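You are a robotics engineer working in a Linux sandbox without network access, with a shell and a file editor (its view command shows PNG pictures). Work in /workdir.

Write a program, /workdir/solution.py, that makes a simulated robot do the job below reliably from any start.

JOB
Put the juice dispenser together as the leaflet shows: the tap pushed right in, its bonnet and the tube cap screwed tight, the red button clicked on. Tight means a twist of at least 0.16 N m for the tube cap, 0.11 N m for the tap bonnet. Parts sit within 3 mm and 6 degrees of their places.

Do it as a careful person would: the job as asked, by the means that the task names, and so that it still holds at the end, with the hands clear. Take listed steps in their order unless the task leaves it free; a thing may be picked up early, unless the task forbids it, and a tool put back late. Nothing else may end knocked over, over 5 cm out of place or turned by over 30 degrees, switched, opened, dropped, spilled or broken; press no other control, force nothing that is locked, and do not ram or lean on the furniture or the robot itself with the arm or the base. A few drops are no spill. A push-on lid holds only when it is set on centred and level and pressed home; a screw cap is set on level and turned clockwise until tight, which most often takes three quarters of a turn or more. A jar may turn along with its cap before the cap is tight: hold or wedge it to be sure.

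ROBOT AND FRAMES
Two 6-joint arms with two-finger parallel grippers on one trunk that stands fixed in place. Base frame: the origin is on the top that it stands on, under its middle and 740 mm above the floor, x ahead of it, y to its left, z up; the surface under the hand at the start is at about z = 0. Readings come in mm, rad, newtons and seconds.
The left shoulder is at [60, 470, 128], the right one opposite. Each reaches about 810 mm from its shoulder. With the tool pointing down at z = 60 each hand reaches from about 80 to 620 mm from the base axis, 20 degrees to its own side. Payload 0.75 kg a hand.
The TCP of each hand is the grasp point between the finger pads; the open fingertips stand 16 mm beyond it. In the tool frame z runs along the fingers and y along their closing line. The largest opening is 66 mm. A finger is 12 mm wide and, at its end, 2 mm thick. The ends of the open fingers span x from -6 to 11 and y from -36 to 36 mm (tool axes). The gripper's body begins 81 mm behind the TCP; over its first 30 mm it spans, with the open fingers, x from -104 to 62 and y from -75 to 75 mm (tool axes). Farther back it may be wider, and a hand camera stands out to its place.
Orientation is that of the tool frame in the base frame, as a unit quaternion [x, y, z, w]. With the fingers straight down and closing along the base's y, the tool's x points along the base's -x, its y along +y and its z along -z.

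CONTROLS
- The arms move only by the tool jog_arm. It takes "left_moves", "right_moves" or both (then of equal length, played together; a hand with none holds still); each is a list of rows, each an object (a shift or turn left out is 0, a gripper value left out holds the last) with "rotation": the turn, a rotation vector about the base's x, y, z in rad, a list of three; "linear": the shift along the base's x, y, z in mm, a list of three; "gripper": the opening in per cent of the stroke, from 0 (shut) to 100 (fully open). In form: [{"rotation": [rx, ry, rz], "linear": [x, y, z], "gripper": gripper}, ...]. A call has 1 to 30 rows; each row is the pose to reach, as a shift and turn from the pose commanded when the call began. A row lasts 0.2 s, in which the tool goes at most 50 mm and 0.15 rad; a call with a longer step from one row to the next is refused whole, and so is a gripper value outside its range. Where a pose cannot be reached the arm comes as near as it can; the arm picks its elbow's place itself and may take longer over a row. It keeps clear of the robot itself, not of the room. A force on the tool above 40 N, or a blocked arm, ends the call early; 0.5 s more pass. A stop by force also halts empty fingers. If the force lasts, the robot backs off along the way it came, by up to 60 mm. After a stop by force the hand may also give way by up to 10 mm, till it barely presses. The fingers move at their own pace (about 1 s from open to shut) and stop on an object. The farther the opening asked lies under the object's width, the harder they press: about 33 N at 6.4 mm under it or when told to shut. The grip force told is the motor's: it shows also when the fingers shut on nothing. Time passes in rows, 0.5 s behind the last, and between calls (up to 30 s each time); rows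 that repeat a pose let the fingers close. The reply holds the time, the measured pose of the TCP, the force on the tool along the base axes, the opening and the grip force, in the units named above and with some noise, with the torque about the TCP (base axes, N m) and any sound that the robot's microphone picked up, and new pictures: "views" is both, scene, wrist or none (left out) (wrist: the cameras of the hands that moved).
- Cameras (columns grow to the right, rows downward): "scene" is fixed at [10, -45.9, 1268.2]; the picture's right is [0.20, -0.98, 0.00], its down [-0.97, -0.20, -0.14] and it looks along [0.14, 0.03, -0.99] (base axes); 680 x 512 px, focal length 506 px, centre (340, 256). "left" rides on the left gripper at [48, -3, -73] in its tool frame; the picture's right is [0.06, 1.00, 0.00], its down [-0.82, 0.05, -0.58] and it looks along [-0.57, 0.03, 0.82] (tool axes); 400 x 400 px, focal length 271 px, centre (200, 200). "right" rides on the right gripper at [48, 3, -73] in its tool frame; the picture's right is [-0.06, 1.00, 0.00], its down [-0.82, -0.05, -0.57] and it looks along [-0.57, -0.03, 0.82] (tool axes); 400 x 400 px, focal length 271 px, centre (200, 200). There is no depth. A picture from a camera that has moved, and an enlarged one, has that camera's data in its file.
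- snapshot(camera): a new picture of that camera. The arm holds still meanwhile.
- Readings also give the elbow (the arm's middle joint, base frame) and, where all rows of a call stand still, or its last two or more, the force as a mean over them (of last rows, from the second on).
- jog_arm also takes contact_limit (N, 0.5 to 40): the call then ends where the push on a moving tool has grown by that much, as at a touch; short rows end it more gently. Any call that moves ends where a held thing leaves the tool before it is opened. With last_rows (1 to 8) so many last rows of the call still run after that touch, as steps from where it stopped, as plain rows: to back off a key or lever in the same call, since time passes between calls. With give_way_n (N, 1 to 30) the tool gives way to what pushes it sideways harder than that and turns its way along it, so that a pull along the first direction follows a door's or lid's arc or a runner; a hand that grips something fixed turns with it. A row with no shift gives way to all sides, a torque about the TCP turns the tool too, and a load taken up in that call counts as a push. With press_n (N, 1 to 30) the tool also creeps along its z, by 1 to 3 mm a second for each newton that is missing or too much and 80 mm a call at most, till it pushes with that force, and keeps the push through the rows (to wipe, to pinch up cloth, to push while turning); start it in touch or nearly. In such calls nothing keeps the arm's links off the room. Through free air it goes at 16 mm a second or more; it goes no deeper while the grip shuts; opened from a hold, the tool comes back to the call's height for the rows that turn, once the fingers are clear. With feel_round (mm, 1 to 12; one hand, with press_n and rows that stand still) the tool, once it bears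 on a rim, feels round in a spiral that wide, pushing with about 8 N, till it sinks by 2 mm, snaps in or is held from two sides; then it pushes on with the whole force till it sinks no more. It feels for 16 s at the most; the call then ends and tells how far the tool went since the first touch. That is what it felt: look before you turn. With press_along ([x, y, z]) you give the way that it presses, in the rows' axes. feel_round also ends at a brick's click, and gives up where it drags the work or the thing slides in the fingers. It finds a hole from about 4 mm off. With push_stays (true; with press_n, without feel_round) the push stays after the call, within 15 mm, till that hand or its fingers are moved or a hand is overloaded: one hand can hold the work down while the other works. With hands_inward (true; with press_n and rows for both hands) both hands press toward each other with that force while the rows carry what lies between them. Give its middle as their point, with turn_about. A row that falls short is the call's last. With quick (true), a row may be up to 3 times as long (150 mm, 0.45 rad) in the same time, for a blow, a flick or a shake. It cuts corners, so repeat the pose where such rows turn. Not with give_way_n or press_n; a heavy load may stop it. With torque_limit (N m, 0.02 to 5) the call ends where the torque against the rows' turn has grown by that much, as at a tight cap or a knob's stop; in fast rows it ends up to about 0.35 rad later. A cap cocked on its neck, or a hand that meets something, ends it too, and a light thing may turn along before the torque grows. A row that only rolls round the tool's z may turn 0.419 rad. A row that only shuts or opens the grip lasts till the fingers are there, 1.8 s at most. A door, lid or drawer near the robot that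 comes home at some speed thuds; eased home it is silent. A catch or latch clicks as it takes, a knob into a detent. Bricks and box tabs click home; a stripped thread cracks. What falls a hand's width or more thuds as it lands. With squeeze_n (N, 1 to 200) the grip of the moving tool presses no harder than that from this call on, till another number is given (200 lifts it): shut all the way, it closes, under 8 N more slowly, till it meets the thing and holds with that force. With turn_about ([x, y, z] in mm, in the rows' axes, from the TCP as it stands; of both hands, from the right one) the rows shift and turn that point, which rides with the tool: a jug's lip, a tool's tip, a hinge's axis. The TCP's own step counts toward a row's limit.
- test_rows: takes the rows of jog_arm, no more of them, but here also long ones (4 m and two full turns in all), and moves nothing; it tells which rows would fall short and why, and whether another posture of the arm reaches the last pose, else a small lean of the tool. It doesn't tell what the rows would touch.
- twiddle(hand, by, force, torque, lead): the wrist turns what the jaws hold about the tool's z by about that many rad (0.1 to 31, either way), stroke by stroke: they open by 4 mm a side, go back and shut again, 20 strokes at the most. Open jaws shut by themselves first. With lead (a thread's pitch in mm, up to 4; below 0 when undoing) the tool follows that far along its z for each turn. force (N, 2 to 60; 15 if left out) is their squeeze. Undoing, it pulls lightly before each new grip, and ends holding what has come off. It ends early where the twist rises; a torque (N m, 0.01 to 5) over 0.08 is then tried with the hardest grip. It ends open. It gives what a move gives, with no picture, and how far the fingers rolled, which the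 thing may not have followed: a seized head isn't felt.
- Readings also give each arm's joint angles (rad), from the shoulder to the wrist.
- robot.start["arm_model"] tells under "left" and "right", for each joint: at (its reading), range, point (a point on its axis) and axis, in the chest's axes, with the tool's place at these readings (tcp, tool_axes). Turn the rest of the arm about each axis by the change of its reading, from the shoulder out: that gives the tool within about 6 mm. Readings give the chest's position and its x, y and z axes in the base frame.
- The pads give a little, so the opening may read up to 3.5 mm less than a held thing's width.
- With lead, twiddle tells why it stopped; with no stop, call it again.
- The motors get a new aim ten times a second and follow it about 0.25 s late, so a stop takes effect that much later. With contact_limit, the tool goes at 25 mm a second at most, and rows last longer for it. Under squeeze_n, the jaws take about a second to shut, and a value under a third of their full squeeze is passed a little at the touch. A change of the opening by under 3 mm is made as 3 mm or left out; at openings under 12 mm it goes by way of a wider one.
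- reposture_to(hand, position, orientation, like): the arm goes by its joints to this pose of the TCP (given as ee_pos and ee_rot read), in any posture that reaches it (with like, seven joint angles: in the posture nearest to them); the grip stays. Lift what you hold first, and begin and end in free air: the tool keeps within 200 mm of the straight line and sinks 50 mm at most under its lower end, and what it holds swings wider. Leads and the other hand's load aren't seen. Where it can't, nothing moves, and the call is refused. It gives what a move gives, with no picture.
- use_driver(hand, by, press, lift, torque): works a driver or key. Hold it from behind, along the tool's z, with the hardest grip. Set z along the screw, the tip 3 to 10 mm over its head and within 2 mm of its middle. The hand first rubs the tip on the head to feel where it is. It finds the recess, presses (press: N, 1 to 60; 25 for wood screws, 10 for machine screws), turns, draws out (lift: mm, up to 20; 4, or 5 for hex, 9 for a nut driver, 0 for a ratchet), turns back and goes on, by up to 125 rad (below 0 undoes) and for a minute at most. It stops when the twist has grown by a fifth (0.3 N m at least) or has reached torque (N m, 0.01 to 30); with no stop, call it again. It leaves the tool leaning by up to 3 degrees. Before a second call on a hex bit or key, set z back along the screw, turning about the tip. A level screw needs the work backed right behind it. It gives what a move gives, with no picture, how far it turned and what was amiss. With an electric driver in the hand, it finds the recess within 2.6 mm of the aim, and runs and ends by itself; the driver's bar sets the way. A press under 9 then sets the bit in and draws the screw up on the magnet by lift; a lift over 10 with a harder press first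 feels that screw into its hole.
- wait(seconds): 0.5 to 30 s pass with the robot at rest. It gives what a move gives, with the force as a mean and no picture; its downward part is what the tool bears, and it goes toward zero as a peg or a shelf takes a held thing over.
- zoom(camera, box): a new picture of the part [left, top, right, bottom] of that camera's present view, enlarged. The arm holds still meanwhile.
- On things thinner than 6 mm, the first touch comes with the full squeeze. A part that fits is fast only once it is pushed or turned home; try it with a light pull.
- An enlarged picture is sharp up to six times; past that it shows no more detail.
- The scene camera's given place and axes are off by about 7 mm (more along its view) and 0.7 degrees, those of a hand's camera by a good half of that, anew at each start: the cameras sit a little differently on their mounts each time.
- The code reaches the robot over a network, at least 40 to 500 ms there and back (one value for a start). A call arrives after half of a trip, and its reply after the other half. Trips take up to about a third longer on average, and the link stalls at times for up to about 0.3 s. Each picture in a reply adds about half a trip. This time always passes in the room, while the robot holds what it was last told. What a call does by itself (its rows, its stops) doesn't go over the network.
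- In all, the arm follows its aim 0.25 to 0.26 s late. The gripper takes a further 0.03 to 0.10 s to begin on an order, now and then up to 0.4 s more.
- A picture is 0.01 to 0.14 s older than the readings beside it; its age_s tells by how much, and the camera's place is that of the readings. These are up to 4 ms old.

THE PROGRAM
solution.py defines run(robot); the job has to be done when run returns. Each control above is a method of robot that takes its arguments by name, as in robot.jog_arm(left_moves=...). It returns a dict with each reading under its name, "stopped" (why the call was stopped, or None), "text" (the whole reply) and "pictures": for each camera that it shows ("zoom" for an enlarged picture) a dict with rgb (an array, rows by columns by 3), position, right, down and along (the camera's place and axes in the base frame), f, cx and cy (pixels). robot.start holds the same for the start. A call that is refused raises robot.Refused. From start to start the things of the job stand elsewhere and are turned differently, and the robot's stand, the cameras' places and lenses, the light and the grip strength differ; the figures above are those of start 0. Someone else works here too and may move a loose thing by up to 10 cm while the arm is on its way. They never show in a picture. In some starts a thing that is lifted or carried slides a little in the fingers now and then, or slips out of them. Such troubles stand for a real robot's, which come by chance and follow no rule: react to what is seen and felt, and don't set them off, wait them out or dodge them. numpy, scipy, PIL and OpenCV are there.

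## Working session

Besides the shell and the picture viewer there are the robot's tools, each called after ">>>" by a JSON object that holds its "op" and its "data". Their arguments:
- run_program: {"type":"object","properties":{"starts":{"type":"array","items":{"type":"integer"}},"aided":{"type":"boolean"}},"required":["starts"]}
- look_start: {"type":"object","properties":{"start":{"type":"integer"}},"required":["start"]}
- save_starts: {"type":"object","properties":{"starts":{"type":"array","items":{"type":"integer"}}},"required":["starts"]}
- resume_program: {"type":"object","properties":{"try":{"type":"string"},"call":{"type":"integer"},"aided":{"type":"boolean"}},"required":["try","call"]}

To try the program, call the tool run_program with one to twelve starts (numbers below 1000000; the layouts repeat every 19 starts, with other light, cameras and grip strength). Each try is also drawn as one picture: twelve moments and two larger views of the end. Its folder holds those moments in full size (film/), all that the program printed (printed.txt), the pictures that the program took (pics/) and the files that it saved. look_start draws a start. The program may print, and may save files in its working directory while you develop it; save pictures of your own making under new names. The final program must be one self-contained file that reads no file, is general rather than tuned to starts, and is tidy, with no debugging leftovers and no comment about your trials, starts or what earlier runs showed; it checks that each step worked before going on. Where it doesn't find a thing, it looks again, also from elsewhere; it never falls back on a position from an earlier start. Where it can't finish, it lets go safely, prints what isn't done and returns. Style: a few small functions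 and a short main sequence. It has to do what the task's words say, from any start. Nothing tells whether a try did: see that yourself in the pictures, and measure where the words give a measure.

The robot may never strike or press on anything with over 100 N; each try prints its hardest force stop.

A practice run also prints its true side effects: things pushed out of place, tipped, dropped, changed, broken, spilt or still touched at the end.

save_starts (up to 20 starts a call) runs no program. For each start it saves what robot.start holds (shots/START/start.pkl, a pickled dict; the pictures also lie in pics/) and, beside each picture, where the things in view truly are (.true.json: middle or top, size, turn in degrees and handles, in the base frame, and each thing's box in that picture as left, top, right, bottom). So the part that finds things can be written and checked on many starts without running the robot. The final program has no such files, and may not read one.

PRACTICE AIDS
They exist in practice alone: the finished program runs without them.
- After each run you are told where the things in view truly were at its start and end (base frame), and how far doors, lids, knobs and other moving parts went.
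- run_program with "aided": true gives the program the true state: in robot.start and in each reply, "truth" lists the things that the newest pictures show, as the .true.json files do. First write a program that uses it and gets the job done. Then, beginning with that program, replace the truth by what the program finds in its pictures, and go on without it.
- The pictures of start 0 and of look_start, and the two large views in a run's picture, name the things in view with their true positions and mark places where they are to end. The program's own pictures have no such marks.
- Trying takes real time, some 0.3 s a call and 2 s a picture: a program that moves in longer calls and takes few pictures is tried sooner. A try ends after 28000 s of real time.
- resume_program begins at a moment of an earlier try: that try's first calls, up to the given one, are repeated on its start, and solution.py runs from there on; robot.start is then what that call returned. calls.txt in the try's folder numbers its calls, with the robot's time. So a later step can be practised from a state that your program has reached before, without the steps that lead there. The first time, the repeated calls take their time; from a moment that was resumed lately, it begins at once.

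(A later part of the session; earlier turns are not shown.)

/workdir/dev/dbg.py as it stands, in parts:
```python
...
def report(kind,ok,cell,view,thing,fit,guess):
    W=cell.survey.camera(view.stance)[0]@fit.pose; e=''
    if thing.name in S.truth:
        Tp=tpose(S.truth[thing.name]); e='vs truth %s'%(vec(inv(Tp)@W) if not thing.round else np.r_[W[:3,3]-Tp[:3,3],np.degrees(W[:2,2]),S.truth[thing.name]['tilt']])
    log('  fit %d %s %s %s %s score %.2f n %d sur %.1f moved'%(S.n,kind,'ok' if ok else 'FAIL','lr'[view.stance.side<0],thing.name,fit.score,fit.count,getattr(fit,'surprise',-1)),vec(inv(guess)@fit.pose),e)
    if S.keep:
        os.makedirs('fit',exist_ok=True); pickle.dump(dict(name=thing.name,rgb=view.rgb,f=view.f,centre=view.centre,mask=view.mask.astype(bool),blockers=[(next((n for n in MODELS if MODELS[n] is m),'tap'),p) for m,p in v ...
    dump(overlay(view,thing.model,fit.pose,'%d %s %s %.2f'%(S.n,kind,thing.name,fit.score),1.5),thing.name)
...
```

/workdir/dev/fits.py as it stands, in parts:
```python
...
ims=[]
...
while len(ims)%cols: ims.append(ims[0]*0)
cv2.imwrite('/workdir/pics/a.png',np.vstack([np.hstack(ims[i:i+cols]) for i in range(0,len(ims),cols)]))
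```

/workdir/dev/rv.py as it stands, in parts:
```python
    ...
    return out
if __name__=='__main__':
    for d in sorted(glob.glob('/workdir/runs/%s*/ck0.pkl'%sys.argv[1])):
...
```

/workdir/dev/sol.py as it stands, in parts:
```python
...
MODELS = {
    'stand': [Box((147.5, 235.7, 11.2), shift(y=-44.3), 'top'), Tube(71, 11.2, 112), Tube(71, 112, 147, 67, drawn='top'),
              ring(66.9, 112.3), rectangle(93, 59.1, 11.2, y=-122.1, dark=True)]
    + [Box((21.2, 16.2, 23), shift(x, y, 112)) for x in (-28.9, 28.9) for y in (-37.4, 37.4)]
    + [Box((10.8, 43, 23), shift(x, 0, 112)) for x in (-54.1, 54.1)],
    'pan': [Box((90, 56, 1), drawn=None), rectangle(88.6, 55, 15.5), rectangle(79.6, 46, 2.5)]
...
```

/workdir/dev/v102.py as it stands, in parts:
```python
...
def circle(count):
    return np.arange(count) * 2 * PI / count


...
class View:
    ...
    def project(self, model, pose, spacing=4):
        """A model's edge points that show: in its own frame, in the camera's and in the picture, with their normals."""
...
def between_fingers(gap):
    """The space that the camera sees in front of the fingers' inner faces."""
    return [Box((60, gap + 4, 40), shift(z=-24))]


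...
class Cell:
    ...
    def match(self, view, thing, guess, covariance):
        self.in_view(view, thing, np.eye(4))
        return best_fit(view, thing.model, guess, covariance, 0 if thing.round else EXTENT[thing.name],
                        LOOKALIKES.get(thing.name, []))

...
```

>>> {"op": "run_program", "data": {"starts": [247,249,252,253,254,255,256,257,258,262,263,265], "aided": true}}

```text
start 247: the program ran to its end; ended at 2501 s after 1126 calls; force stops 0; side effects: none; picture: runs/102_start247/film.png
truly, at the start (base frame, mm): dispenser stand middle [343.0, -10.0, 74.0], turned 88.0 degrees; drip pan middle [176.0, 210.0, 8.0], turned 147.0 degrees; drip grid middle [243.0, 354.0, 11.0], turned 5.0 degrees; cooling block middle [270.0, 510.0, 11.0], turned -48.0 degrees; juice tank middle [421.0, 207.0, 60.0], turned -122.0 degrees; tap body middle [290.0, -359.0, 12.0], turned 2.0 degrees; ice tube middle [451.0, -146.0, 60.0], turned 159.0 degrees; tank lid middle [442.0, -293.0, 24.0], turned -85.0 degrees; tap bonnet middle [121.0, 9.0, 8.0], turned -121.0 degrees; tube cap middle [308.0, -145.0, 8.0], turned -84.0 degrees; tap holder middle [194.0, -242.0, 14.0], turned -72.0 degrees
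truly, at the end (base frame, mm): dispenser stand middle [237.0, 52.0, 74.0], turned 85.0 degrees; drip pan middle [315.0, 46.0, 14.0], turned 85.0 degrees; drip grid middle [314.0, 45.0, 21.0], turned 85.0 degrees; cooling block middle [193.0, 56.0, 123.0], turned -95.0 degrees; juice tank middle [203.0, 54.0, 195.0], turned 86.0 degrees; tap body middle [292.0, 48.0, 150.0], turned 86.0 degrees; ice tube middle [192.0, 55.0, 199.0], turned -121.0 degrees; tank lid middle [191.0, 54.0, 272.0], turned 120.0 degrees; tap bonnet middle [314.0, 46.0, 174.0], turned -121.0 degrees; tap button middle [315.0, 47.0, 196.0], turned -82.0 degrees; tube cap middle [192.0, 55.0, 255.0], turned -84.0 degrees

start 249: the program ran to its end; ended at 2405 s after 1229 calls; force stops 0; side effects: none; picture: runs/102_start249/film.png
truly, at the start (base frame, mm): dispenser stand middle [373.0, 45.0, 74.0], turned 95.0 degrees; drip pan middle [213.0, 259.0, 8.0], turned -30.0 degrees; drip grid middle [426.0, 453.0, 11.0], turned 128.0 degrees; cooling block middle [275.0, 420.0, 11.0], turned 26.0 degrees; juice tank middle [425.0, 252.0, 60.0], turned 43.0 degrees; tap body middle [75.0, -295.0, 12.0], turned -84.0 degrees; valve plunger middle [179.0, -186.0, 35.0], turned -94.0 degrees; ice tube middle [469.0, -140.0, 60.0], turned 11.0 degrees; tank lid middle [392.0, -323.0, 24.0], turned -11.0 degrees; tap bonnet middle [309.0, -100.0, 8.0], turned 16.0 degrees; tap button middle [250.0, -328.0, 8.0], turned -68.0 degrees; tube cap middle [397.0, -89.0, 8.0], turned 92.0 degrees; tap holder middle [202.0, -152.0, 14.0], turned -94.0 degrees; leaflet middle [619.0, -216.0, 133.0], turned -88.0 degrees
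truly, at the end (base frame, mm): dispenser stand middle [243.0, 60.0, 74.0], turned 90.0 degrees; drip pan middle [322.0, 60.0, 14.0], turned 90.0 degrees; drip grid middle [323.0, 60.0, 21.0], turned 90.0 degrees; cooling block middle [199.0, 61.0, 123.0], turned -90.0 degrees; juice tank middle [209.0, 60.0, 195.0], turned 89.0 degrees; tap body middle [297.0, 59.0, 150.0], turned 89.0 degrees; ice tube middle [197.0, 60.0, 199.0], turned -42.0 degrees; tank lid middle [198.0, 59.0, 272.0], turned 128.0 degrees; tap bonnet middle [320.0, 58.0, 174.0], turned 9.0 degrees; tap button middle [321.0, 59.0, 196.0], turned 161.0 degrees; tube cap middle [197.0, 60.0, 255.0], turned -117.0 degrees
grid: the grid is not where it was

start 252: the program ran to its end; ended at 2336 s after 1294 calls; force stops 0; side effects: none; picture: runs/102_start252/film.png
truly, at the start (base frame, mm): dispenser stand middle [384.0, 0.0, 74.0], turned -87.0 degrees; drip pan middle [146.0, 101.0, 8.0], turned 57.0 degrees; drip grid middle [179.0, 314.0, 11.0], turned 144.0 degrees; cooling block middle [450.0, 429.0, 11.0], turned 3.0 degrees; juice tank middle [413.0, 243.0, 60.0], turned 47.0 degrees; tap body middle [277.0, -440.0, 12.0], turned -134.0 degrees; valve plunger middle [270.0, -291.0, 35.0], turned -79.0 degrees; ice tube middle [423.0, -146.0, 60.0], turned -16.0 degrees; tank lid middle [433.0, -276.0, 24.0], turned -87.0 degrees; tap bonnet middle [211.0, -121.0, 8.0], turned -15.0 degrees; tap button middle [86.0, -204.0, 8.0], turned 114.0 degrees; tube cap middle [327.0, -131.0, 8.0], turned -19.0 degrees; tap holder middle [284.0, -252.0, 14.0], turned -79.0 degrees; leaflet middle [619.0, -336.0, 133.0], turned -89.0 degrees
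truly, at the end (base frame, mm): dispenser stand middle [204.0, 61.0, 74.0], turned -86.0 degrees; drip pan middle [127.0, 55.0, 14.0], turned 94.0 degrees; drip grid middle [127.0, 56.0, 21.0], turned -85.0 degrees; cooling block middle [248.0, 64.0, 123.0], turned -86.0 degrees; juice tank middle [237.0, 61.0, 195.0], turned -85.0 degrees; tap body middle [149.0, 54.0, 150.0], turned -85.0 degrees; ice tube middle [249.0, 62.0, 199.0], turned -113.0 degrees; tank lid middle [249.0, 61.0, 272.0], turned 51.0 degrees; tap bonnet middle [126.0, 52.0, 174.0], turned -42.0 degrees; tap button middle [125.0, 53.0, 196.0], turned -31.0 degrees; tube cap middle [249.0, 62.0, 255.0], turned 16.0 degrees
tap: stopped in row 6 (left hand): the held thing left the tool; the commanded pose is now the measured one
lid: stopped in row 5 (right hand): the held thing left the tool; the commanded pose is now the measured one

start 253: the program ran to its end; ended at 2110 s after 1075 calls; force stops 0; side effects: none; picture: runs/102_start253/film.png
truly, at the start (base frame, mm): dispenser stand middle [375.0, -3.0, 74.0], turned -79.0 degrees; drip pan middle [200.0, 200.0, 8.0], turned -69.0 degrees; drip grid middle [447.0, 391.0, 11.0], turned 180.0 degrees; cooling block middle [233.0, 351.0, 11.0], turned -156.0 degrees; juice tank middle [532.0, 216.0, 60.0], turned 139.0 degrees; tap body middle [282.0, -165.0, 12.0], turned -162.0 degrees; valve plunger middle [192.0, -297.0, 35.0], turned -91.0 degrees; ice tube middle [429.0, -166.0, 60.0], turned -76.0 degrees; tank lid middle [370.0, -319.0, 24.0], turned 90.0 degrees; tap bonnet middle [198.0, -127.0, 8.0], turned 69.0 degrees; tap button middle [173.0, -385.0, 8.0], turned 147.0 degrees; tube cap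 middle [354.0, -155.0, 8.0], turned -79.0 degrees; tap holder middle [213.0, -262.0, 14.0], turned -91.0 degrees; leaflet middle [627.0, -265.0, 133.0], turned -91.0 degrees
truly, at the end (base frame, mm): dispenser stand middle [206.0, 70.0, 74.0], turned -94.0 degrees; drip pan middle [128.0, 76.0, 14.0], turned -93.0 degrees; drip grid middle [129.0, 76.0, 21.0], turned 87.0 degrees; cooling block middle [250.0, 68.0, 123.0], turned 86.0 degrees; juice tank middle [239.0, 67.0, 195.0], turned -95.0 degrees; tap body middle [151.0, 75.0, 150.0], turned -95.0 degrees; ice tube middle [250.0, 67.0, 199.0], turned -45.0 degrees; tank lid middle [370.0, -319.0, 24.0], turned 90.0 degrees; tap bonnet middle [128.0, 78.0, 174.0], turned -90.0 degrees; tap button middle [127.0, 78.0, 196.0], turned 34.0 degrees; tube cap middle [354.0, -155.0, 8.0], turned -79.0 degrees
pan: the stand is not where it was
tube: the right arm cannot reach its goal
tube: the right arm cannot reach its goal
tube: the right hand does not get down to the tube
tube: the right arm cannot reach its goal
tube: the tube does not sit in its place
Stopped: too much goes wrong with the tube. Not done: fit the ice tube, set the cap on, screw the cap tight, square the tap up, put the lid on

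start 254: the program ran to its end; ended at 1094 s after 425 calls; force stops 1, the hardest at 47 N; side effects: none; picture: runs/102_start254/film.png
truly, at the start (base frame, mm): dispenser stand middle [285.0, -23.0, 74.0], turned 87.0 degrees; drip pan middle [302.0, 156.0, 8.0], turned -53.0 degrees; drip grid middle [153.0, 356.0, 11.0], turned -97.0 degrees; cooling block middle [79.0, 166.0, 11.0], turned -172.0 degrees; juice tank middle [363.0, 329.0, 60.0], turned -54.0 degrees; tap body middle [44.0, -154.0, 12.0], turned 56.0 degrees; valve plunger middle [205.0, -348.0, 35.0], turned -93.0 degrees; ice tube middle [483.0, -41.0, 60.0], turned 28.0 degrees; tank lid middle [367.0, -323.0, 24.0], turned 78.0 degrees; tap bonnet middle [167.0, -177.0, 8.0], turned -76.0 degrees; tap button middle [244.0, -478.0, 8.0], turned 111.0 degrees; tube cap middle [359.0, -176.0, 8.0], turned -59.0 degrees; leaflet middle [575.0, -320.0, 133.0], turned -92.0 degrees; tap holder middle [227.0, -314.0, 14.0], turned -93.0 degrees
truly, at the end (base frame, mm): dispenser stand middle [244.0, 53.0, 74.0], turned 90.0 degrees; drip pan middle [322.0, 52.0, 14.0], turned -90.0 degrees; drip grid middle [271.0, 164.0, 17.0], turned -145.0 degrees; cooling block middle [80.0, 217.0, 11.0], turned -135.0 degrees; juice tank middle [363.0, 329.0, 60.0], turned -54.0 degrees; tap body middle [44.0, -154.0, 12.0], turned 56.0 degrees; valve plunger middle [205.0, -348.0, 35.0], turned -93.0 degrees; ice tube middle [483.0, -41.0, 60.0], turned 28.0 degrees; tank lid middle [367.0, -323.0, 24.0], turned 78.0 degrees; tap bonnet middle [167.0, -177.0, 8.0], turned -76.0 degrees; tap button middle [244.0, -478.0, 8.0], turned 111.0 degrees; tube cap middle [359.0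, -176.0, 8.0], turned -59.0 degrees
grid: the grid has swung too far in the fingers
grid: stopped in row 11 (left hand): the force on the tool passed its limit at 47 N (the readings are from after the stop); the commanded pose is now the measured one
grid: stopped in row 9 (left hand): the held thing left the tool; the commanded pose is now the measured one
grid: the grid is not where it was
grid: stopped in row 5 (left hand): the held thing left the tool; the commanded pose is now the measured one
Stopped: too much goes wrong with the grid. Not done: fit the drip grid, fit the cooling block, bring the stand within reach, fit the tank, push the tap in, fit the plunger, set the bonnet on, screw the bonnet tight, click the button on, fit the ice tube, set the cap on, screw the cap tight, square the tap up, put the lid on

start 255: the program ran to its end; ended at 2324 s after 1372 calls; force stops 0; side effects: none; picture: runs/102_start255/film.png
truly, at the start (base frame, mm): dispenser stand middle [387.0, -2.0, 74.0], turned -92.0 degrees; drip pan middle [230.0, 147.0, 8.0], turned -90.0 degrees; drip grid middle [375.0, 187.0, 11.0], turned 0.0 degrees; cooling block middle [256.0, 479.0, 11.0], turned 39.0 degrees; juice tank middle [524.0, 222.0, 60.0], turned 177.0 degrees; tap body middle [57.0, -245.0, 12.0], turned -13.0 degrees; valve plunger middle [253.0, -345.0, 35.0], turned -86.0 degrees; ice tube middle [440.0, -130.0, 60.0], turned -34.0 degrees; tank lid middle [420.0, -281.0, 24.0], turned -79.0 degrees; tap bonnet middle [81.0, -106.0, 8.0], turned 111.0 degrees; tap button middle [184.0, -347.0, 8.0], turned -151.0 degrees; tube cap middle [260.0, -176.0, 8.0], turned 144.0 degrees; tap holder middle [272.0, -309.0, 14.0], turned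 -86.0 degrees; leaflet middle [627.0, -261.0, 133.0], turned -90.0 degrees
truly, at the end (base frame, mm): dispenser stand middle [205.0, 57.0, 74.0], turned -87.0 degrees; drip pan middle [126.0, 52.0, 14.0], turned 93.0 degrees; drip grid middle [125.0, 51.0, 21.0], turned -87.0 degrees; cooling block middle [250.0, 59.0, 123.0], turned 93.0 degrees; juice tank middle [239.0, 60.0, 195.0], turned -86.0 degrees; tap body middle [150.0, 54.0, 150.0], turned -86.0 degrees; ice tube middle [250.0, 60.0, 199.0], turned 59.0 degrees; tank lid middle [249.0, 60.0, 272.0], turned 56.0 degrees; tap bonnet middle [127.0, 53.0, 174.0], turned 9.0 degrees; tap button middle [126.0, 53.0, 196.0], turned 125.0 degrees; tube cap middle [250.0, 60.0, 255.0], turned 125.0 degrees
button: the button is not where it was

start 256: the program ran to its end; ended at 2501 s after 1152 calls; force stops 0; side effects: none; picture: runs/102_start256/film.png
truly, at the start (base frame, mm): dispenser stand middle [295.0, -62.0, 74.0], turned -89.0 degrees; drip pan middle [46.0, 238.0, 8.0], turned 130.0 degrees; drip grid middle [105.0, 54.0, 11.0], turned 44.0 degrees; cooling block middle [336.0, 100.0, 11.0], turned -166.0 degrees; juice tank middle [494.0, 173.0, 60.0], turned 16.0 degrees; tap body middle [194.0, -188.0, 12.0], turned -42.0 degrees; valve plunger middle [180.0, -340.0, 35.0], turned -98.0 degrees; ice tube middle [378.0, -204.0, 60.0], turned -68.0 degrees; tank lid middle [362.0, -339.0, 24.0], turned -29.0 degrees; tap bonnet middle [67.0, -216.0, 8.0], turned -176.0 degrees; tap button middle [64.0, -315.0, 8.0], turned -7.0 degrees; tube cap middle [304.0, -183.0, 8.0], turned -98.0 degrees; tap holder middle [205.0, -308.0, 14.0], turned -98.0 degrees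; leaflet middle [579.0, -330.0, 133.0], turned -90.0 degrees
truly, at the end (base frame, mm): dispenser stand middle [198.0, 59.0, 74.0], turned -94.0 degrees; drip pan middle [119.0, 66.0, 14.0], turned -95.0 degrees; drip grid middle [119.0, 67.0, 21.0], turned 85.0 degrees; cooling block middle [241.0, 57.0, 123.0], turned -94.0 degrees; juice tank middle [230.0, 55.0, 195.0], turned -93.0 degrees; tap body middle [141.0, 60.0, 150.0], turned -93.0 degrees; ice tube middle [241.0, 54.0, 199.0], turned 35.0 degrees; tank lid middle [241.0, 53.0, 272.0], turned 118.0 degrees; tap bonnet middle [119.0, 61.0, 174.0], turned -169.0 degrees; tap button middle [118.0, 62.0, 196.0], turned -160.0 degrees; tube cap middle [241.0, 54.0, 255.0], turned -48.0 degrees
tap: the tap is not where it was

start 257: the program ran to its end; ended at 3242 s after 1682 calls; force stops 0; side effects: none; picture: runs/102_start257/film.png
truly, at the start (base frame, mm): dispenser stand middle [342.0, -38.0, 74.0], turned -85.0 degrees; drip pan middle [171.0, 253.0, 8.0], turned 3.0 degrees; drip grid middle [520.0, 299.0, 11.0], turned -17.0 degrees; cooling block middle [277.0, 350.0, 11.0], turned -90.0 degrees; juice tank middle [510.0, 147.0, 60.0], turned 103.0 degrees; tap body middle [67.0, -215.0, 12.0], turned 126.0 degrees; valve plunger middle [210.0, -364.0, 35.0], turned -94.0 degrees; ice tube middle [423.0, -222.0, 60.0], turned 61.0 degrees; tank lid middle [367.0, -341.0, 24.0], turned -86.0 degrees; tap bonnet middle [158.0, -68.0, 8.0], turned 113.0 degrees; tap button middle [338.0, -523.0, 8.0], turned 126.0 degrees; tube cap middle [301.0, -215.0, 8.0], turned 5.0 degrees; tap holder middle [233.0, -331.0, 14.0], turned -94.0 degrees; leaflet middle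 [570.0, -353.0, 133.0], turned -91.0 degrees
truly, at the end (base frame, mm): dispenser stand middle [208.0, 62.0, 74.0], turned -95.0 degrees; drip pan middle [130.0, 69.0, 14.0], turned -95.0 degrees; drip grid middle [131.0, 69.0, 21.0], turned -95.0 degrees; cooling block middle [251.0, 58.0, 123.0], turned -95.0 degrees; juice tank middle [241.0, 60.0, 195.0], turned -96.0 degrees; tap body middle [153.0, 68.0, 150.0], turned -96.0 degrees; ice tube middle [253.0, 58.0, 199.0], turned -173.0 degrees; tank lid middle [253.0, 59.0, 272.0], turned 70.0 degrees; tap bonnet middle [131.0, 70.0, 174.0], turned 7.0 degrees; tap button middle [129.0, 71.0, 196.0], turned 72.0 degrees; tube cap middle [253.0, 58.0, 255.0], turned -168.0 degrees
pan: the bonnet is not where it was
plunger: the plunger has swung too far in the fingers
plunger: the plunger is not where it was
button: the button does not sit in its place

start 258: the program ran to its end; ended at 2667 s after 1278 calls; force stops 0; side effects: none; picture: runs/102_start258/film.png
truly, at the start (base frame, mm): dispenser stand middle [350.0, 10.0, 74.0], turned -95.0 degrees; drip pan middle [162.0, 106.0, 8.0], turned 78.0 degrees; drip grid middle [251.0, 210.0, 11.0], turned -19.0 degrees; cooling block middle [137.0, 323.0, 11.0], turned -126.0 degrees; juice tank middle [390.0, 260.0, 60.0], turned -11.0 degrees; tap body middle [190.0, -385.0, 12.0], turned -37.0 degrees; valve plunger middle [259.0, -297.0, 35.0], turned -93.0 degrees; ice tube middle [450.0, -119.0, 60.0], turned -110.0 degrees; tank lid middle [380.0, -451.0, 24.0], turned 178.0 degrees; tap bonnet middle [183.0, -110.0, 8.0], turned 132.0 degrees; tap button middle [136.0, -247.0, 8.0], turned -72.0 degrees;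 tube cap middle [296.0, -127.0, 8.0], turned -88.0 degrees; tap holder middle [282.0, -263.0, 14.0], turned -93.0 degrees; leaflet middle [601.0, -291.0, 133.0], turned -88.0 degrees
truly, at the end (base frame, mm): dispenser stand middle [209.0, 68.0, 74.0], turned -95.0 degrees; drip pan middle [131.0, 74.0, 14.0], turned 86.0 degrees; drip grid middle [130.0, 75.0, 21.0], turned -94.0 degrees; cooling block middle [253.0, 63.0, 123.0], turned 85.0 degrees; juice tank middle [243.0, 66.0, 195.0], turned -94.0 degrees; tap body middle [154.0, 72.0, 150.0], turned -94.0 degrees; ice tube middle [254.0, 65.0, 199.0], turned 115.0 degrees; tank lid middle [253.0, 64.0, 272.0], turned 85.0 degrees; tap bonnet middle [131.0, 74.0, 174.0], turned 128.0 degrees; tap button middle [130.0, 75.0, 196.0], turned -126.0 degrees; tube cap middle [254.0, 65.0, 255.0], turned -56.0 degrees
pan: the pan is not where it was
plunger: the plunger is not properly in the hand

start 262: the program ran to its end; ended at 2492 s after 1283 calls; force stops 0; side effects: none; picture: runs/102_start262/film.png
truly, at the start (base frame, mm): dispenser stand middle [306.0, 50.0, 74.0], turned -90.0 degrees; drip grid middle [411.0, 517.0, 11.0], turned 132.0 degrees; cooling block middle [4.0, 175.0, 11.0], turned -100.0 degrees; juice tank middle [473.0, 233.0, 60.0], turned -109.0 degrees; tap body middle [124.0, -95.0, 12.0], turned 170.0 degrees; valve plunger middle [204.0, -280.0, 35.0], turned -89.0 degrees; ice tube middle [349.0, -135.0, 60.0], turned 125.0 degrees; tank lid middle [353.0, -270.0, 24.0], turned -87.0 degrees; tap bonnet middle [118.0, -8.0, 8.0], turned 118.0 degrees; tap button middle [12.0, -243.0, 8.0], turned 55.0 degrees; tube cap middle [220.0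, -87.0, 8.0], turned -173.0 degrees; tap holder middle [225.0, -245.0, 14.0], turned -89.0 degrees; leaflet middle [550.0, -274.0, 133.0], turned -90.0 degrees
truly, at the end (base frame, mm): dispenser stand middle [207.0, 65.0, 74.0], turned -91.0 degrees; drip pan middle [128.0, 65.0, 14.0], turned 88.0 degrees; drip grid middle [128.0, 65.0, 21.0], turned 89.0 degrees; cooling block middle [251.0, 65.0, 123.0], turned -91.0 degrees; juice tank middle [240.0, 63.0, 195.0], turned -90.0 degrees; tap body middle [151.0, 63.0, 150.0], turned -90.0 degrees; ice tube middle [349.0, -135.0, 60.0], turned 125.0 degrees; tank lid middle [353.0, -270.0, 24.0], turned -87.0 degrees; tap bonnet middle [129.0, 64.0, 174.0], turned -12.0 degrees; tap button middle [127.0, 64.0, 196.0], turned -116.0 degrees; tube cap middle [220.0, -87.0, 8.0], turned -173.0 degrees
pan: the stand is not where it was
pan: the pan does not sit in its place
pan: stopped in row 5 (right hand): the held thing left the tool; the commanded pose is now the measured one
tube: the tube is not where it was
tube: the tube is not where it was
tube: the tube is not where it was
tube: the tube is not where it was
tube: the tube is not where it was
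Stopped: too much goes wrong with the tube. Not done: fit the ice tube, set the cap on, screw the cap tight, square the tap up, put the lid on

start 263: the program ran to its end; ended at 2152 s after 1047 calls; force stops 0; side effects: none; picture: runs/102_start263/film.png
truly, at the start (base frame, mm): dispenser stand middle [215.0, -19.0, 74.0], turned -103.0 degrees; drip pan middle [481.0, 12.0, 8.0], turned -77.0 degrees; drip grid middle [195.0, 153.0, 11.0], turned 150.0 degrees; cooling block middle [174.0, 347.0, 11.0], turned -171.0 degrees; juice tank middle [376.0, 314.0, 60.0], turned -27.0 degrees; tap body middle [366.0, -488.0, 12.0], turned 29.0 degrees; valve plunger middle [135.0, -342.0, 35.0], turned -112.0 degrees; ice tube middle [467.0, -104.0, 60.0], turned -118.0 degrees; tank lid middle [360.0, -320.0, 24.0], turned -101.0 degrees; tap bonnet middle [168.0, -184.0, 8.0], turned 80.0 degrees; tap button middle [185.0, -425.0, 8.0], turned -87.0 degrees; tube cap middle [336.0, -194.0, 8.0], turned -1.0 degrees; tap holder middle [167.0, -317.0, 14.0], turned -112.0 degrees; leaflet middle [564.0, -388.0, 133.0], turned -90.0 degrees
truly, at the end (base frame, mm): dispenser stand middle [201.0, 75.0, 74.0], turned -98.0 degrees; drip pan middle [125.0, 88.0, 14.0], turned 81.0 degrees; drip grid middle [124.0, 89.0, 21.0], turned 81.0 degrees; cooling block middle [245.0, 70.0, 123.0], turned -98.0 degrees; juice tank middle [235.0, 70.0, 195.0], turned -99.0 degrees; tap body middle [147.0, 83.0, 150.0], turned -99.0 degrees; ice tube middle [247.0, 68.0, 199.0], turned 133.0 degrees; tank lid middle [245.0, 68.0, 272.0], turned 40.0 degrees; tap bonnet middle [125.0, 86.0, 174.0], turned -103.0 degrees; tap button middle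 [124.0, 87.0, 196.0], turned 136.0 degrees; tube cap middle [247.0, 68.0, 255.0], turned -44.0 degrees

start 265: the program ran to its end; ended at 2516 s after 1329 calls; force stops 0; side effects: none; picture: runs/102_start265/film.png
truly, at the start (base frame, mm): dispenser stand middle [379.0, -7.0, 74.0], turned -73.0 degrees; drip pan middle [177.0, -2.0, 8.0], turned 97.0 degrees; drip grid middle [309.0, 251.0, 11.0], turned 103.0 degrees; cooling block middle [166.0, 259.0, 11.0], turned 102.0 degrees; juice tank middle [459.0, 344.0, 60.0], turned 61.0 degrees; tap body middle [246.0, -453.0, 12.0], turned -28.0 degrees; valve plunger middle [249.0, -290.0, 35.0], turned -90.0 degrees; ice tube middle [430.0, -182.0, 60.0], turned -71.0 degrees; tank lid middle [412.0, -371.0, 24.0], turned 177.0 degrees; tap bonnet middle [81.0, -177.0, 8.0], turned -112.0 degrees; tap button middle [174.0, -338.0, 8.0], turned -49.0 degrees; tube cap middle [358.0, -209.0, 8.0], turned 92.0 degrees; tap holder middle [270.0, -255.0, 14.0], turned -90.0 degrees; leaflet middle [629.0, -280.0, 133.0], turned -90.0 degrees
truly, at the end (base frame, mm): dispenser stand middle [200.0, 63.0, 74.0], turned -89.0 degrees; drip pan middle [121.0, 61.0, 14.0], turned -89.0 degrees; drip grid middle [121.0, 63.0, 21.0], turned -89.0 degrees; cooling block middle [243.0, 64.0, 123.0], turned 91.0 degrees; juice tank middle [234.0, 62.0, 195.0], turned -89.0 degrees; tap body middle [145.0, 60.0, 150.0], turned -89.0 degrees; ice tube middle [245.0, 62.0, 199.0], turned 113.0 degrees; tank lid middle [245.0, 62.0, 272.0], turned -35.0 degrees; tap bonnet middle [122.0, 60.0, 174.0], turned 166.0 degrees; tap button middle [121.0, 61.0, 196.0], turned -170.0 degrees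; tube cap middle [245.0, 62.0, 255.0], turned 113.0 degrees
pan: the stand is not where it was
tube: the tube has swung too far in the fingers
```

```bash
cd /workdir/dev; ./sm 102 14; ./lg 102_start262 "=== STEP 10" "zzz" | head -50
```

```text
## 102_start247 END #1126 t2500 real 2830
## 102_start249 END #1229 t2405 real 2681
 1   s1 XXXX pick raised: the grid is not where it was 
## 102_start252 END #1294 t2336 real 2646
 1   s5   !! #424 STOP: stopped in row 6 (left hand): the held thing left the tool; the commanded pose is now the meas
 1   s5 XXXX insert raised: stopped in row 6 (left hand): the held thing left the tool; the commanded pose is now the measured one 
 1   s14   !! #1211 STOP: stopped in row 5 (right hand): the held thing left the tool; the commanded pose is now the me
 1   s14 XXXX insert raised: stopped in row 5 (right hand): the held thing left the tool; the commanded pose is now the measured one 
## 102_start253 END #1075 t2110 real 2264
 1   s0 XXXX drag raised: the stand is not where it was 
 2   s10 XXXX insert raised: the right arm cannot reach its goal 
 1   s10 XXXX pick raised: the right hand does not get down to the tube 
 1   s10 XXXX insert raised: the right arm cannot reach its goal 
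## 102_start254 END #425 t1094 real 1234
 1   s1 XXXX insert raised: the grid has swung too far in the fingers 
 1   s1   !! #268 STOP: stopped in row 11 (left hand): the force on the tool passed its limit at 47 N (the readings ar
 1   s1 XXXX put_down raised: stopped in row 11 (left hand): the force on the tool passed its limit at 47 N (the readings are from after the stop
 1   s1   !! #277 STOP: stopped in row 9 (left hand): the held thing left the tool; the commanded pose is now the meas
 1   s1 heard: thud / stopped in row 9 (left hand): t
 1   s1 XXXX put_down raised: stopped in row 9 (left hand): the held thing left the tool; the commanded pose is now the measured one 
 1   s1 XXXX pick raised: the grid is not where it was 
 1   s1   !! #418 STOP: stopped in row 5 (left hand): the held thing left the tool; the commanded pose is now the meas
 1   s1 XXXX pick raised: stopped in row 5 (left hand): the held thing left the tool; the commanded pose is now the measured one 
## 102_start255 END #1372 t2324 real 2589
 8   s6 enter False
 1   s9 XXXX pick raised: the button is not where it was 
## 102_start256 END #1152 t2501 real 2748
 1   s5 XXXX pick raised: the tap is not where it was 
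## 102_start257 END #1682 t3242 real 3476
 1   s0 XXXX pick raised: the bonnet is not where it was 
 5   s6 enter False
 1   s6 XXXX insert raised: the plunger has swung too far in the fingers 
 1   s6 XXXX put_down raised: the plunger is not where it was 
 1   s7 enter False
 1   s11 enter False
## 102_start258 END #1278 t2667 real 2892
 1   s0 XXXX pick raised: the pan is not where it was 
 1   s6 XXXX insert raised: the plunger is not properly in the hand 
## 102_start262 END #1283 t2492 real 2511
 1   s0 XXXX drag raised: the stand is not where it was 
 1   s0 XXXX fit raised: the pan does not sit in its place 
 1   s0   !! #484 STOP: stopped in row 5 (right hand): the held thing left the tool; the commanded pose is now the mea
 1   s0 XXXX pick raised: stopped in row 5 (right hand): the held thing left the tool; the commanded pose is now the measured one 
 1   s7 enter False
 5   s10 XXXX pick raised: the tube is not where it was 
## 102_start263 END #1047 t2152 real 2491
## 102_start265 END #1329 t2516 real 2797
 1   s0 XXXX drag raised: the stand is not where it was 
 1   s10 XXXX insert raised: the tube has swung too far in the fingers 
=== STEP 10 fit the ice tube #1168 t2171
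> fetch tube #1168 t2171
-> pick right tube #1168 t2171
 fit 227 rest FAIL r tube score 0.32 n 93 sur 0.7 moved [1.1 0.7 0.1 0.2 -0.2 -0.7] vs truth [-2.1 -2.4 -0.6 0.1 -0.5 0. ]
XXXX pick raised: the tube is not where it was ['pick', 'seize', 'spot']
> recover #1170 t2176
 fit 228 rest ok l stand score 0.66 n 443 sur 0.6 moved [-0.8 -0.3 -0.4 -0. -0.1 -0. ] vs truth [4.3 -4. -0.2 -0.1 -0.1 -0. ]
 fit 229 rest ok l stand score 0.58 n 375 sur 1.2 moved [0.9 -0.6 -1. -0. 0.1 0. ] vs truth [5.2 -4.5 -0.9 -0.1 0. 0. ]
 fit 230 rest ok r tube score 0.57 n 105 sur 0.3 moved [-0.4 0.8 -0.5 0.2 0.1 0. ] vs truth [-3.6 -2.3 -1.2 0.4 -0.5 0. ]
 fit 231 rest ok r tube score 0.44 n 108 sur 0.9 moved [0.3 -1.2 0.8 -0.2 0.1 -0. ] vs truth [-3.3 -3.5 -0.4 0.4 -0.3 0. ]
 fit 232 rest ok r tube score 0.50 n 109 sur 0.8 moved [0.7 -0.4 -0.1 -0.1 -0.2 -0. ] vs truth [-2.7 -3.6 -0.7 0.2 -0.2 0. ]
=== STEP 10 fit the ice tube #1194 t2245
> fetch tube #1194 t2245
-> pick right tube #1194 t2245
 fit 233 rest FAIL r tube score 0.37 n 93 sur 1.0 moved [-0.8 -0.1 0.2 -0.2 0.3 0.8] vs truth [-3.8 -3.6 -0.5 0.6 -0. 0. ]
XXXX pick raised: the tube is not where it was ['pick', 'seize', 'spot']
> recover #1196 t2250
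 fit 234 rest ok l stand score 0.68 n 456 sur 0.8 moved [-0.2 0.7 0.3 0. -0.3 0. ] vs truth [5.1 -3.8 -0.6 -0.1 -0.3 0.1]
 fit 235 rest ok l stand score 0.59 n 383 sur 1.0 moved [-0. -0.3 -0.6 -0.2 0.2 -0.1] vs truth [4.8 -4.2 -1.4 -0.3 0. -0. ]
 fit 236 rest ok r tube score 0.56 n 100 sur 0.4 moved [-0.5 1.1 -0.8 0.2 0.1 0. ] vs truth [-3.6 -2.3 -1.4 0.4 -0.4 0. ]
 fit 237 rest ok r tube score 0.50 n 110 sur 0.9 moved [0.2 -0.9 0.9 -0. 0.2 -0. ] vs truth [-3.4 -3.2 -0.5 0.5 -0.4 0. ]
 fit 238 rest FAIL r tube score 0.40 n 113 sur 0.7 moved [0.1 -0.6 0.3 -0.2 -0.1 -0. ] vs truth [-3.4 -3.6 -0.3 0.3 -0.2 0. ]
=== STEP 10 fit the ice tube #1220 t2319
> fetch tube #1220 t2319
-> pick right tube #1220 t2319
 fit 239 rest ok r tube score 0.41 n 93 sur 0.8 moved [-0.1 -0.3 0.1 -0.2 0.2 1.1] vs truth [-3.5 -3.3 -0.5 0.7 -0.2 0. ]
 fit 240 rest FAIL r tube score 0.38 n 106 sur 1.3 moved [-0.3 -0.3 -0.1 -0.4 0.2 2.1] vs truth [-3.8 -3.7 -0.6 0.8 0.2 0. ]
XXXX pick raised: the tube is not where it was ['pick', 'seize', 'spot']
> recover #1224 t2326
 fit 241 rest ok l stand score 0.67 n 457 sur 0.8 moved [0.2 0.2 0.3 0.1 -0.2 0. ] vs truth [5. -4. -1.1 -0.2 -0.2 -0. ]
 fit 242 rest ok l stand score 0.60 n 371 sur 1.1 moved [0.3 0.6 0.4 -0.1 -0. 0.3] vs truth [5. -3.6 -1. -0.3 -0.1 0.2]
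 fit 243 rest ok r tube score 0.57 n 104 sur 0.4 moved [0.2 0.7 -0.9 0.2 -0.4 -0. ] vs truth [-3.4 -2.6 -1.4 0.3 -0.4 0. ]
 fit 244 rest ok r tube score 0.46 n 109 sur 0.8 moved [0.4 -1. 0.8 -0.2 -0.1 0. ] vs truth [-3. -3.6 -0.5 0.2 -0.2 0. ]
 fit 245 rest ok r tube score 0.48 n 108 sur 1.0 moved [0.8 -0.1 0.7 -0.1 0. -0. ] vs truth [-2.4 -3.5 0.1 0.3 -0.1 0. ]
=== STEP 10 fit the ice tube #1248 t2398
> fetch tube #1248 t2398
-> pick right tube #1248 t2398
 fit 246 rest FAIL r tube score 0.35 n 93 sur 0.8 moved [-0.7 -0.4 0.2 -0.1 0.2 0.4] vs truth [-3.6 -3.9 -0.1 0.5 -0. 0. ]
XXXX pick raised: the tube is not where it was ['pick', 'seize', 'spot']
> recover #1250 t2404
 fit 247 rest ok l stand score 0.70 n 476 sur 1.0 moved [0. -0.1 0.4 0.2 -0.3 -0.1] vs truth [5. -3.7 -0.6 -0.2 -0.3 0.1]
 fit 248 rest ok l stand score 0.60 n 365 sur 1.3 moved [0.6 -0.4 -0.2 -0.3 -0. 0.3] vs truth [5.3 -4.3 -1.2 -0.6 -0.2 0.4]
 fit 249 rest ok r tube score 0.57 n 104 sur 0.4 moved [-0.5 0.9 -0.9 0.2 0. 0. ] vs truth [-3.3 -2.6 -1.1 0.3 -0.3 0. ]
 fit 250 rest ok r tube score 0.55 n 104 sur 0.7 moved [0.4 -0.3 -0.4 -0.2 -0.3 -0. ] vs truth [-2.9 -2.9 -1.5 -0. -0.1 0. ]
 fit 251 rest ok r tube score 0.51 n 104 sur 1.4 moved [0.6 -1. 1.2 -0.1 0.1 -0. ] vs truth [-2.5 -3.9 -0.3 0.1 -0.1 0. ]
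=== STEP 10 fit the ice tube #1275 t2478
> fetch tube #1275 t2478
-> pick right tube #1275 t2478
 fit 252 rest FAIL r tube score 0.39 n 93 sur 0.5 moved [0.9 0.6 -0.1 0.1 -0.1 -0.2] vs truth [-2. -2.7 -0.8 -0. -0.2 0. ]
XXXX pick raised: the tube is not where it was ['pick', 'seize', 'spot']
```

```bash
cd /workdir/dev; cat fits.py; cat > raw.py <<'E'
# raw.py RUN "[idx]" size : raw crop next to overlay
import sys,glob,pickle
from dbg import *
class V(View):
    def __init__(s,a):
        s.rgb,s.f,s.centre=a['rgb'],a['f'],a['centre']; s.size=np.array(s.rgb.shape[1::-1])
        s.image=cv2.GaussianBlur(16*np.sqrt(s.rgb.astype(np.float32)+8),(0,0),0.7)
        s.mask=a['mask'].astype(np.uint8); s.blockers=[(sol.MODELS[n],p) for n,p in a['blockers']]; s.maps=None; s.table=None; s.stance=None; s.jaws=sol.between_fingers(1),np.eye(4)
def crop(view,model,pose,size=450,text='',pad=1.4,draw=True):
    uv=view.project(model,pose,5)[2]; c=(uv.min(0)+uv.max(0))/2; r=max(np.ptp(uv,axis=0).max()/2*pad,25); s=size/2/r
    im=cv2.warpAffine(((view.rgb/255.)**.7*255).astype(np.uint8),np.array([[s,0,size/2-s*c[0]],[0,s,size/2-s*c[1]]]),(size,size),flags=cv2.INTER_CUBIC)
    if draw:
        for u,v in (uv-c)*s+size/2: cv2.circle(im,(int(round(u*8)),int(round(v*8))),9,(0,255,0),-1,cv2.LINE_AA,3)
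    cv2.putText(im,text,(3,16),0,.5,(255,0,255),1,cv2.LINE_AA); return im
def load(run,n): return pickle.load(open(glob.glob('/workdir/runs/*%s*/fit/p%03d_*.pkl'%(run,n))[-1],'rb'))
if __name__=='__main__':
    size=int(sys.argv[3]); ims=[]
    for n in eval(sys.argv[2]):
        a=load(sys.argv[1],n); v=V(a)
        ims.append(np.vstack([crop(v,MODELS[a['name']],a['pose'],size,'%d %s'%(n,a['name']),draw=d) for d in(0,1)]))
    cv2.imwrite('/workdir/pics/a.png',np.hstack(ims)[...,::-1])
E
PYTHONPATH=.:$PYTHONPATH python3 raw.py 102_start262 "[227,240,230,238]" 400
```

```text
import sys,glob,cv2,numpy as np
run,idx=sys.argv[1],eval(sys.argv[2]); cols=int(sys.argv[3]) if len(sys.argv)>3 else 3; size=int(sys.argv[4]) if len(sys.argv)>4 else 500
run=sorted(glob.glob('/workdir/runs/*'+run+'*'))[-1]
ims=[]
for i in idx:
    f=glob.glob(run+'/fit/%03d_*'%i)
    if not f: continue
    im=cv2.imread(f[0]); h,w=im.shape[:2]; im=im[:,(w-h)//2:(w+h)//2] if w>h and len(sys.argv)<6 else im
    im=cv2.resize(im,(size*im.shape[1]//im.shape[0],size),interpolation=cv2.INTER_AREA); cv2.putText(im,f[0].split('/')[-1][:-4],(3,size-6),0,.5,(0,255,255),1,cv2.LINE_AA); ims.append(im)
w=max(i.shape[1] for i in ims); ims=[np.pad(i,((0,0),(0,w-i.shape[1]),(0,0))) for i in ims]; cols=min(cols,len(ims))
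while len(ims)%cols: ims.append(ims[0]*0)
cv2.imwrite('/workdir/pics/a.png',np.vstack([np.hstack(ims[i:i+cols]) for i in range(0,len(ims),cols)]))
```

View /workdir/pics/a.png

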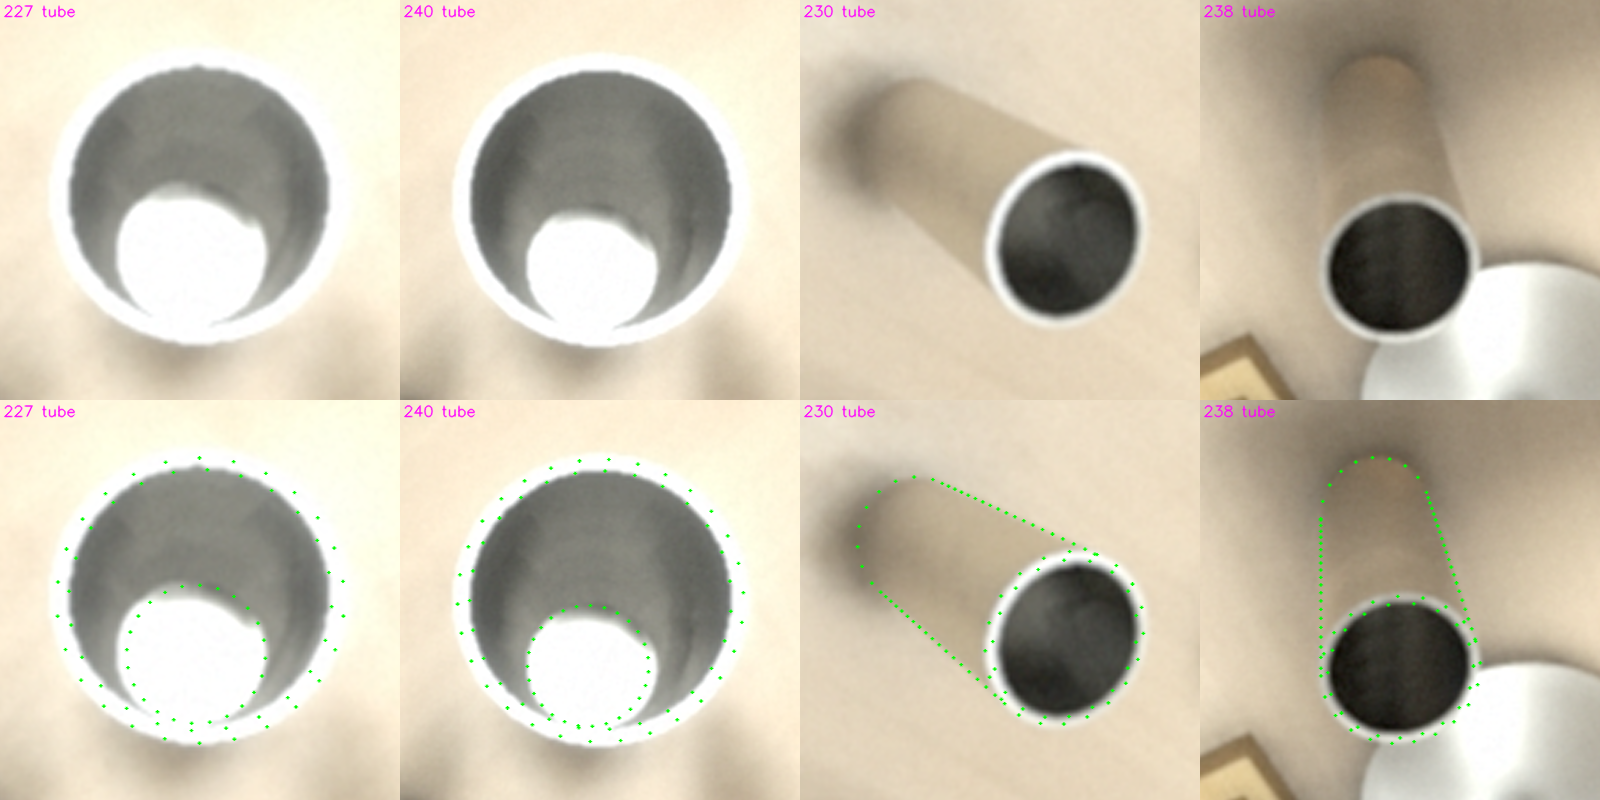

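```bash
cd /workdir/dev; cat > scores.py <<'E'
import re,glob,sys,numpy as np,collections
D=collections.defaultdict(list)
for f in sorted(sum([glob.glob('/workdir/runs/%s*/log.txt'%p) for p in sys.argv[1:]],[])):
    for l in open(f):
        m=re.match(r'\s+fit (\d+) (\w+) (\w+) (\w) (\w+) score ([\d.]+) n (\d+) sur ([\d.]+) moved \[(.*?)\] vs truth \[(.*?)\]',l)
        if m:
            e=np.array(m[10].split(),float); D[m[5],m[2]].append((float(m[6]),float(m[8]),np.linalg.norm(e[:3]),int(m[7]),m[3]=='ok',f.split('/')[-2],int(m[1])))
for k in sorted(D):
    a=D[k]; good=np.array([x[0] for x in a if x[2]<9 and x[3]>0]); bad=sorted([x[0] for x in a if x[2]>=9 and x[3]>0],reverse=True)
    print('%-8s %s n%4d good pct0/1/5/50'%(*k,len(good)),np.percentile(good,[0,1,5,50]).round(2),'fail good',sum(not x[4] for x in a if x[2]<9 and x[3]>0),'empty',sum(x[3]==0 for x in a),'bad',bad[:8])
E
python3 scores.py 100 102
```

```text
block    held n  77 good pct0/1/5/50 [0.7  0.72 0.74 0.85] fail good 0 empty 0 bad []
block    rest n 127 good pct0/1/5/50 [0.69 0.69 0.74 0.86] fail good 0 empty 0 bad []
bonnet   held n  77 good pct0/1/5/50 [0.36 0.36 0.38 0.57] fail good 0 empty 0 bad []
bonnet   rest n 230 good pct0/1/5/50 [0.37 0.38 0.41 0.56] fail good 0 empty 0 bad [0.27, 0.22, 0.2, 0.03, 0.02, 0.02, 0.01]
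button   held n  62 good pct0/1/5/50 [0.48 0.5  0.61 0.79] fail good 0 empty 0 bad [0.72]
button   rest n 109 good pct0/1/5/50 [0.47 0.5  0.56 0.71] fail good 0 empty 0 bad [0.65, 0.64, 0.08, 0.04, 0.01, 0.01]
cap      held n  63 good pct0/1/5/50 [0.43 0.45 0.57 0.69] fail good 0 empty 0 bad []
cap      rest n 198 good pct0/1/5/50 [0.44 0.49 0.52 0.63] fail good 0 empty 0 bad [0.12, 0.05, 0.05, 0.05, 0.03, 0.01, 0.01, 0.01]
grid     held n 100 good pct0/1/5/50 [0.54 0.57 0.6  0.73] fail good 0 empty 0 bad [0.82, 0.8, 0.79, 0.78, 0.78, 0.78, 0.78, 0.77]
grid     rest n 191 good pct0/1/5/50 [0.39 0.44 0.51 0.73] fail good 1 empty 0 bad [0.48, 0.29, 0.2, 0.2, 0.14, 0.11, 0.09]
lid      held n  49 good pct0/1/5/50 [0.61 0.62 0.64 0.79] fail good 0 empty 0 bad []
lid      rest n  82 good pct0/1/5/50 [0.61 0.63 0.68 0.81] fail good 0 empty 0 bad [0.19, 0.14, 0.11]
pan      held n 107 good pct0/1/5/50 [0.48 0.48 0.52 0.67] fail good 0 empty 0 bad [0.67, 0.65, 0.61, 0.56]
pan      rest n 214 good pct0/1/5/50 [0.4  0.42 0.53 0.68] fail good 3 empty 0 bad [0.57, 0.28, 0.22, 0.2, 0.2, 0.16, 0.14, 0.13]
plunger  held n  90 good pct0/1/5/50 [0.35 0.36 0.4  0.6 ] fail good 2 empty 0 bad [0.72, 0.7, 0.67, 0.66, 0.66, 0.65, 0.65, 0.65]
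plunger  rest n 256 good pct0/1/5/50 [0.29 0.35 0.47 0.63] fail good 6 empty 0 bad [0.69, 0.68, 0.67, 0.66, 0.64, 0.62, 0.62, 0.61]
stand    rest n1685 good pct0/1/5/50 [0.15 0.44 0.5  0.65] fail good 6 empty 32 bad [0.79, 0.79, 0.28, 0.22, 0.2, 0.2, 0.16, 0.15]
tank     held n  29 good pct0/1/5/50 [0.24 0.25 0.27 0.35] fail good 0 empty 0 bad []
tank     rest n 769 good pct0/1/5/50 [0.17 0.26 0.32 0.43] fail good 1 empty 0 bad [0.25, 0.15, 0.08, 0.08, 0.07, 0.07, 0.07, 0.07]
tap      held n  51 good pct0/1/5/50 [0.47 0.51 0.57 0.7 ] fail good 0 empty 0 bad [0.83, 0.81, 0.79, 0.77, 0.76, 0.74, 0.72, 0.71]
tap      rest n 988 good pct0/1/5/50 [0.12 0.34 0.42 0.6 ] fail good 14 empty 1 bad [0.44, 0.37, 0.35, 0.12, 0.11, 0.1, 0.08, 0.06]
tube     held n  86 good pct0/1/5/50 [0.38 0.4  0.52 0.69] fail good 0 empty 0 bad [0.67, 0.59, 0.59, 0.56, 0.41, 0.4]
tube     rest n 379 good pct0/1/5/50 [0.07 0.34 0.45 0.72] fail good 9 empty 0 bad [0.72, 0.71, 0.66, 0.61, 0.54, 0.53, 0.53, 0.47]
```

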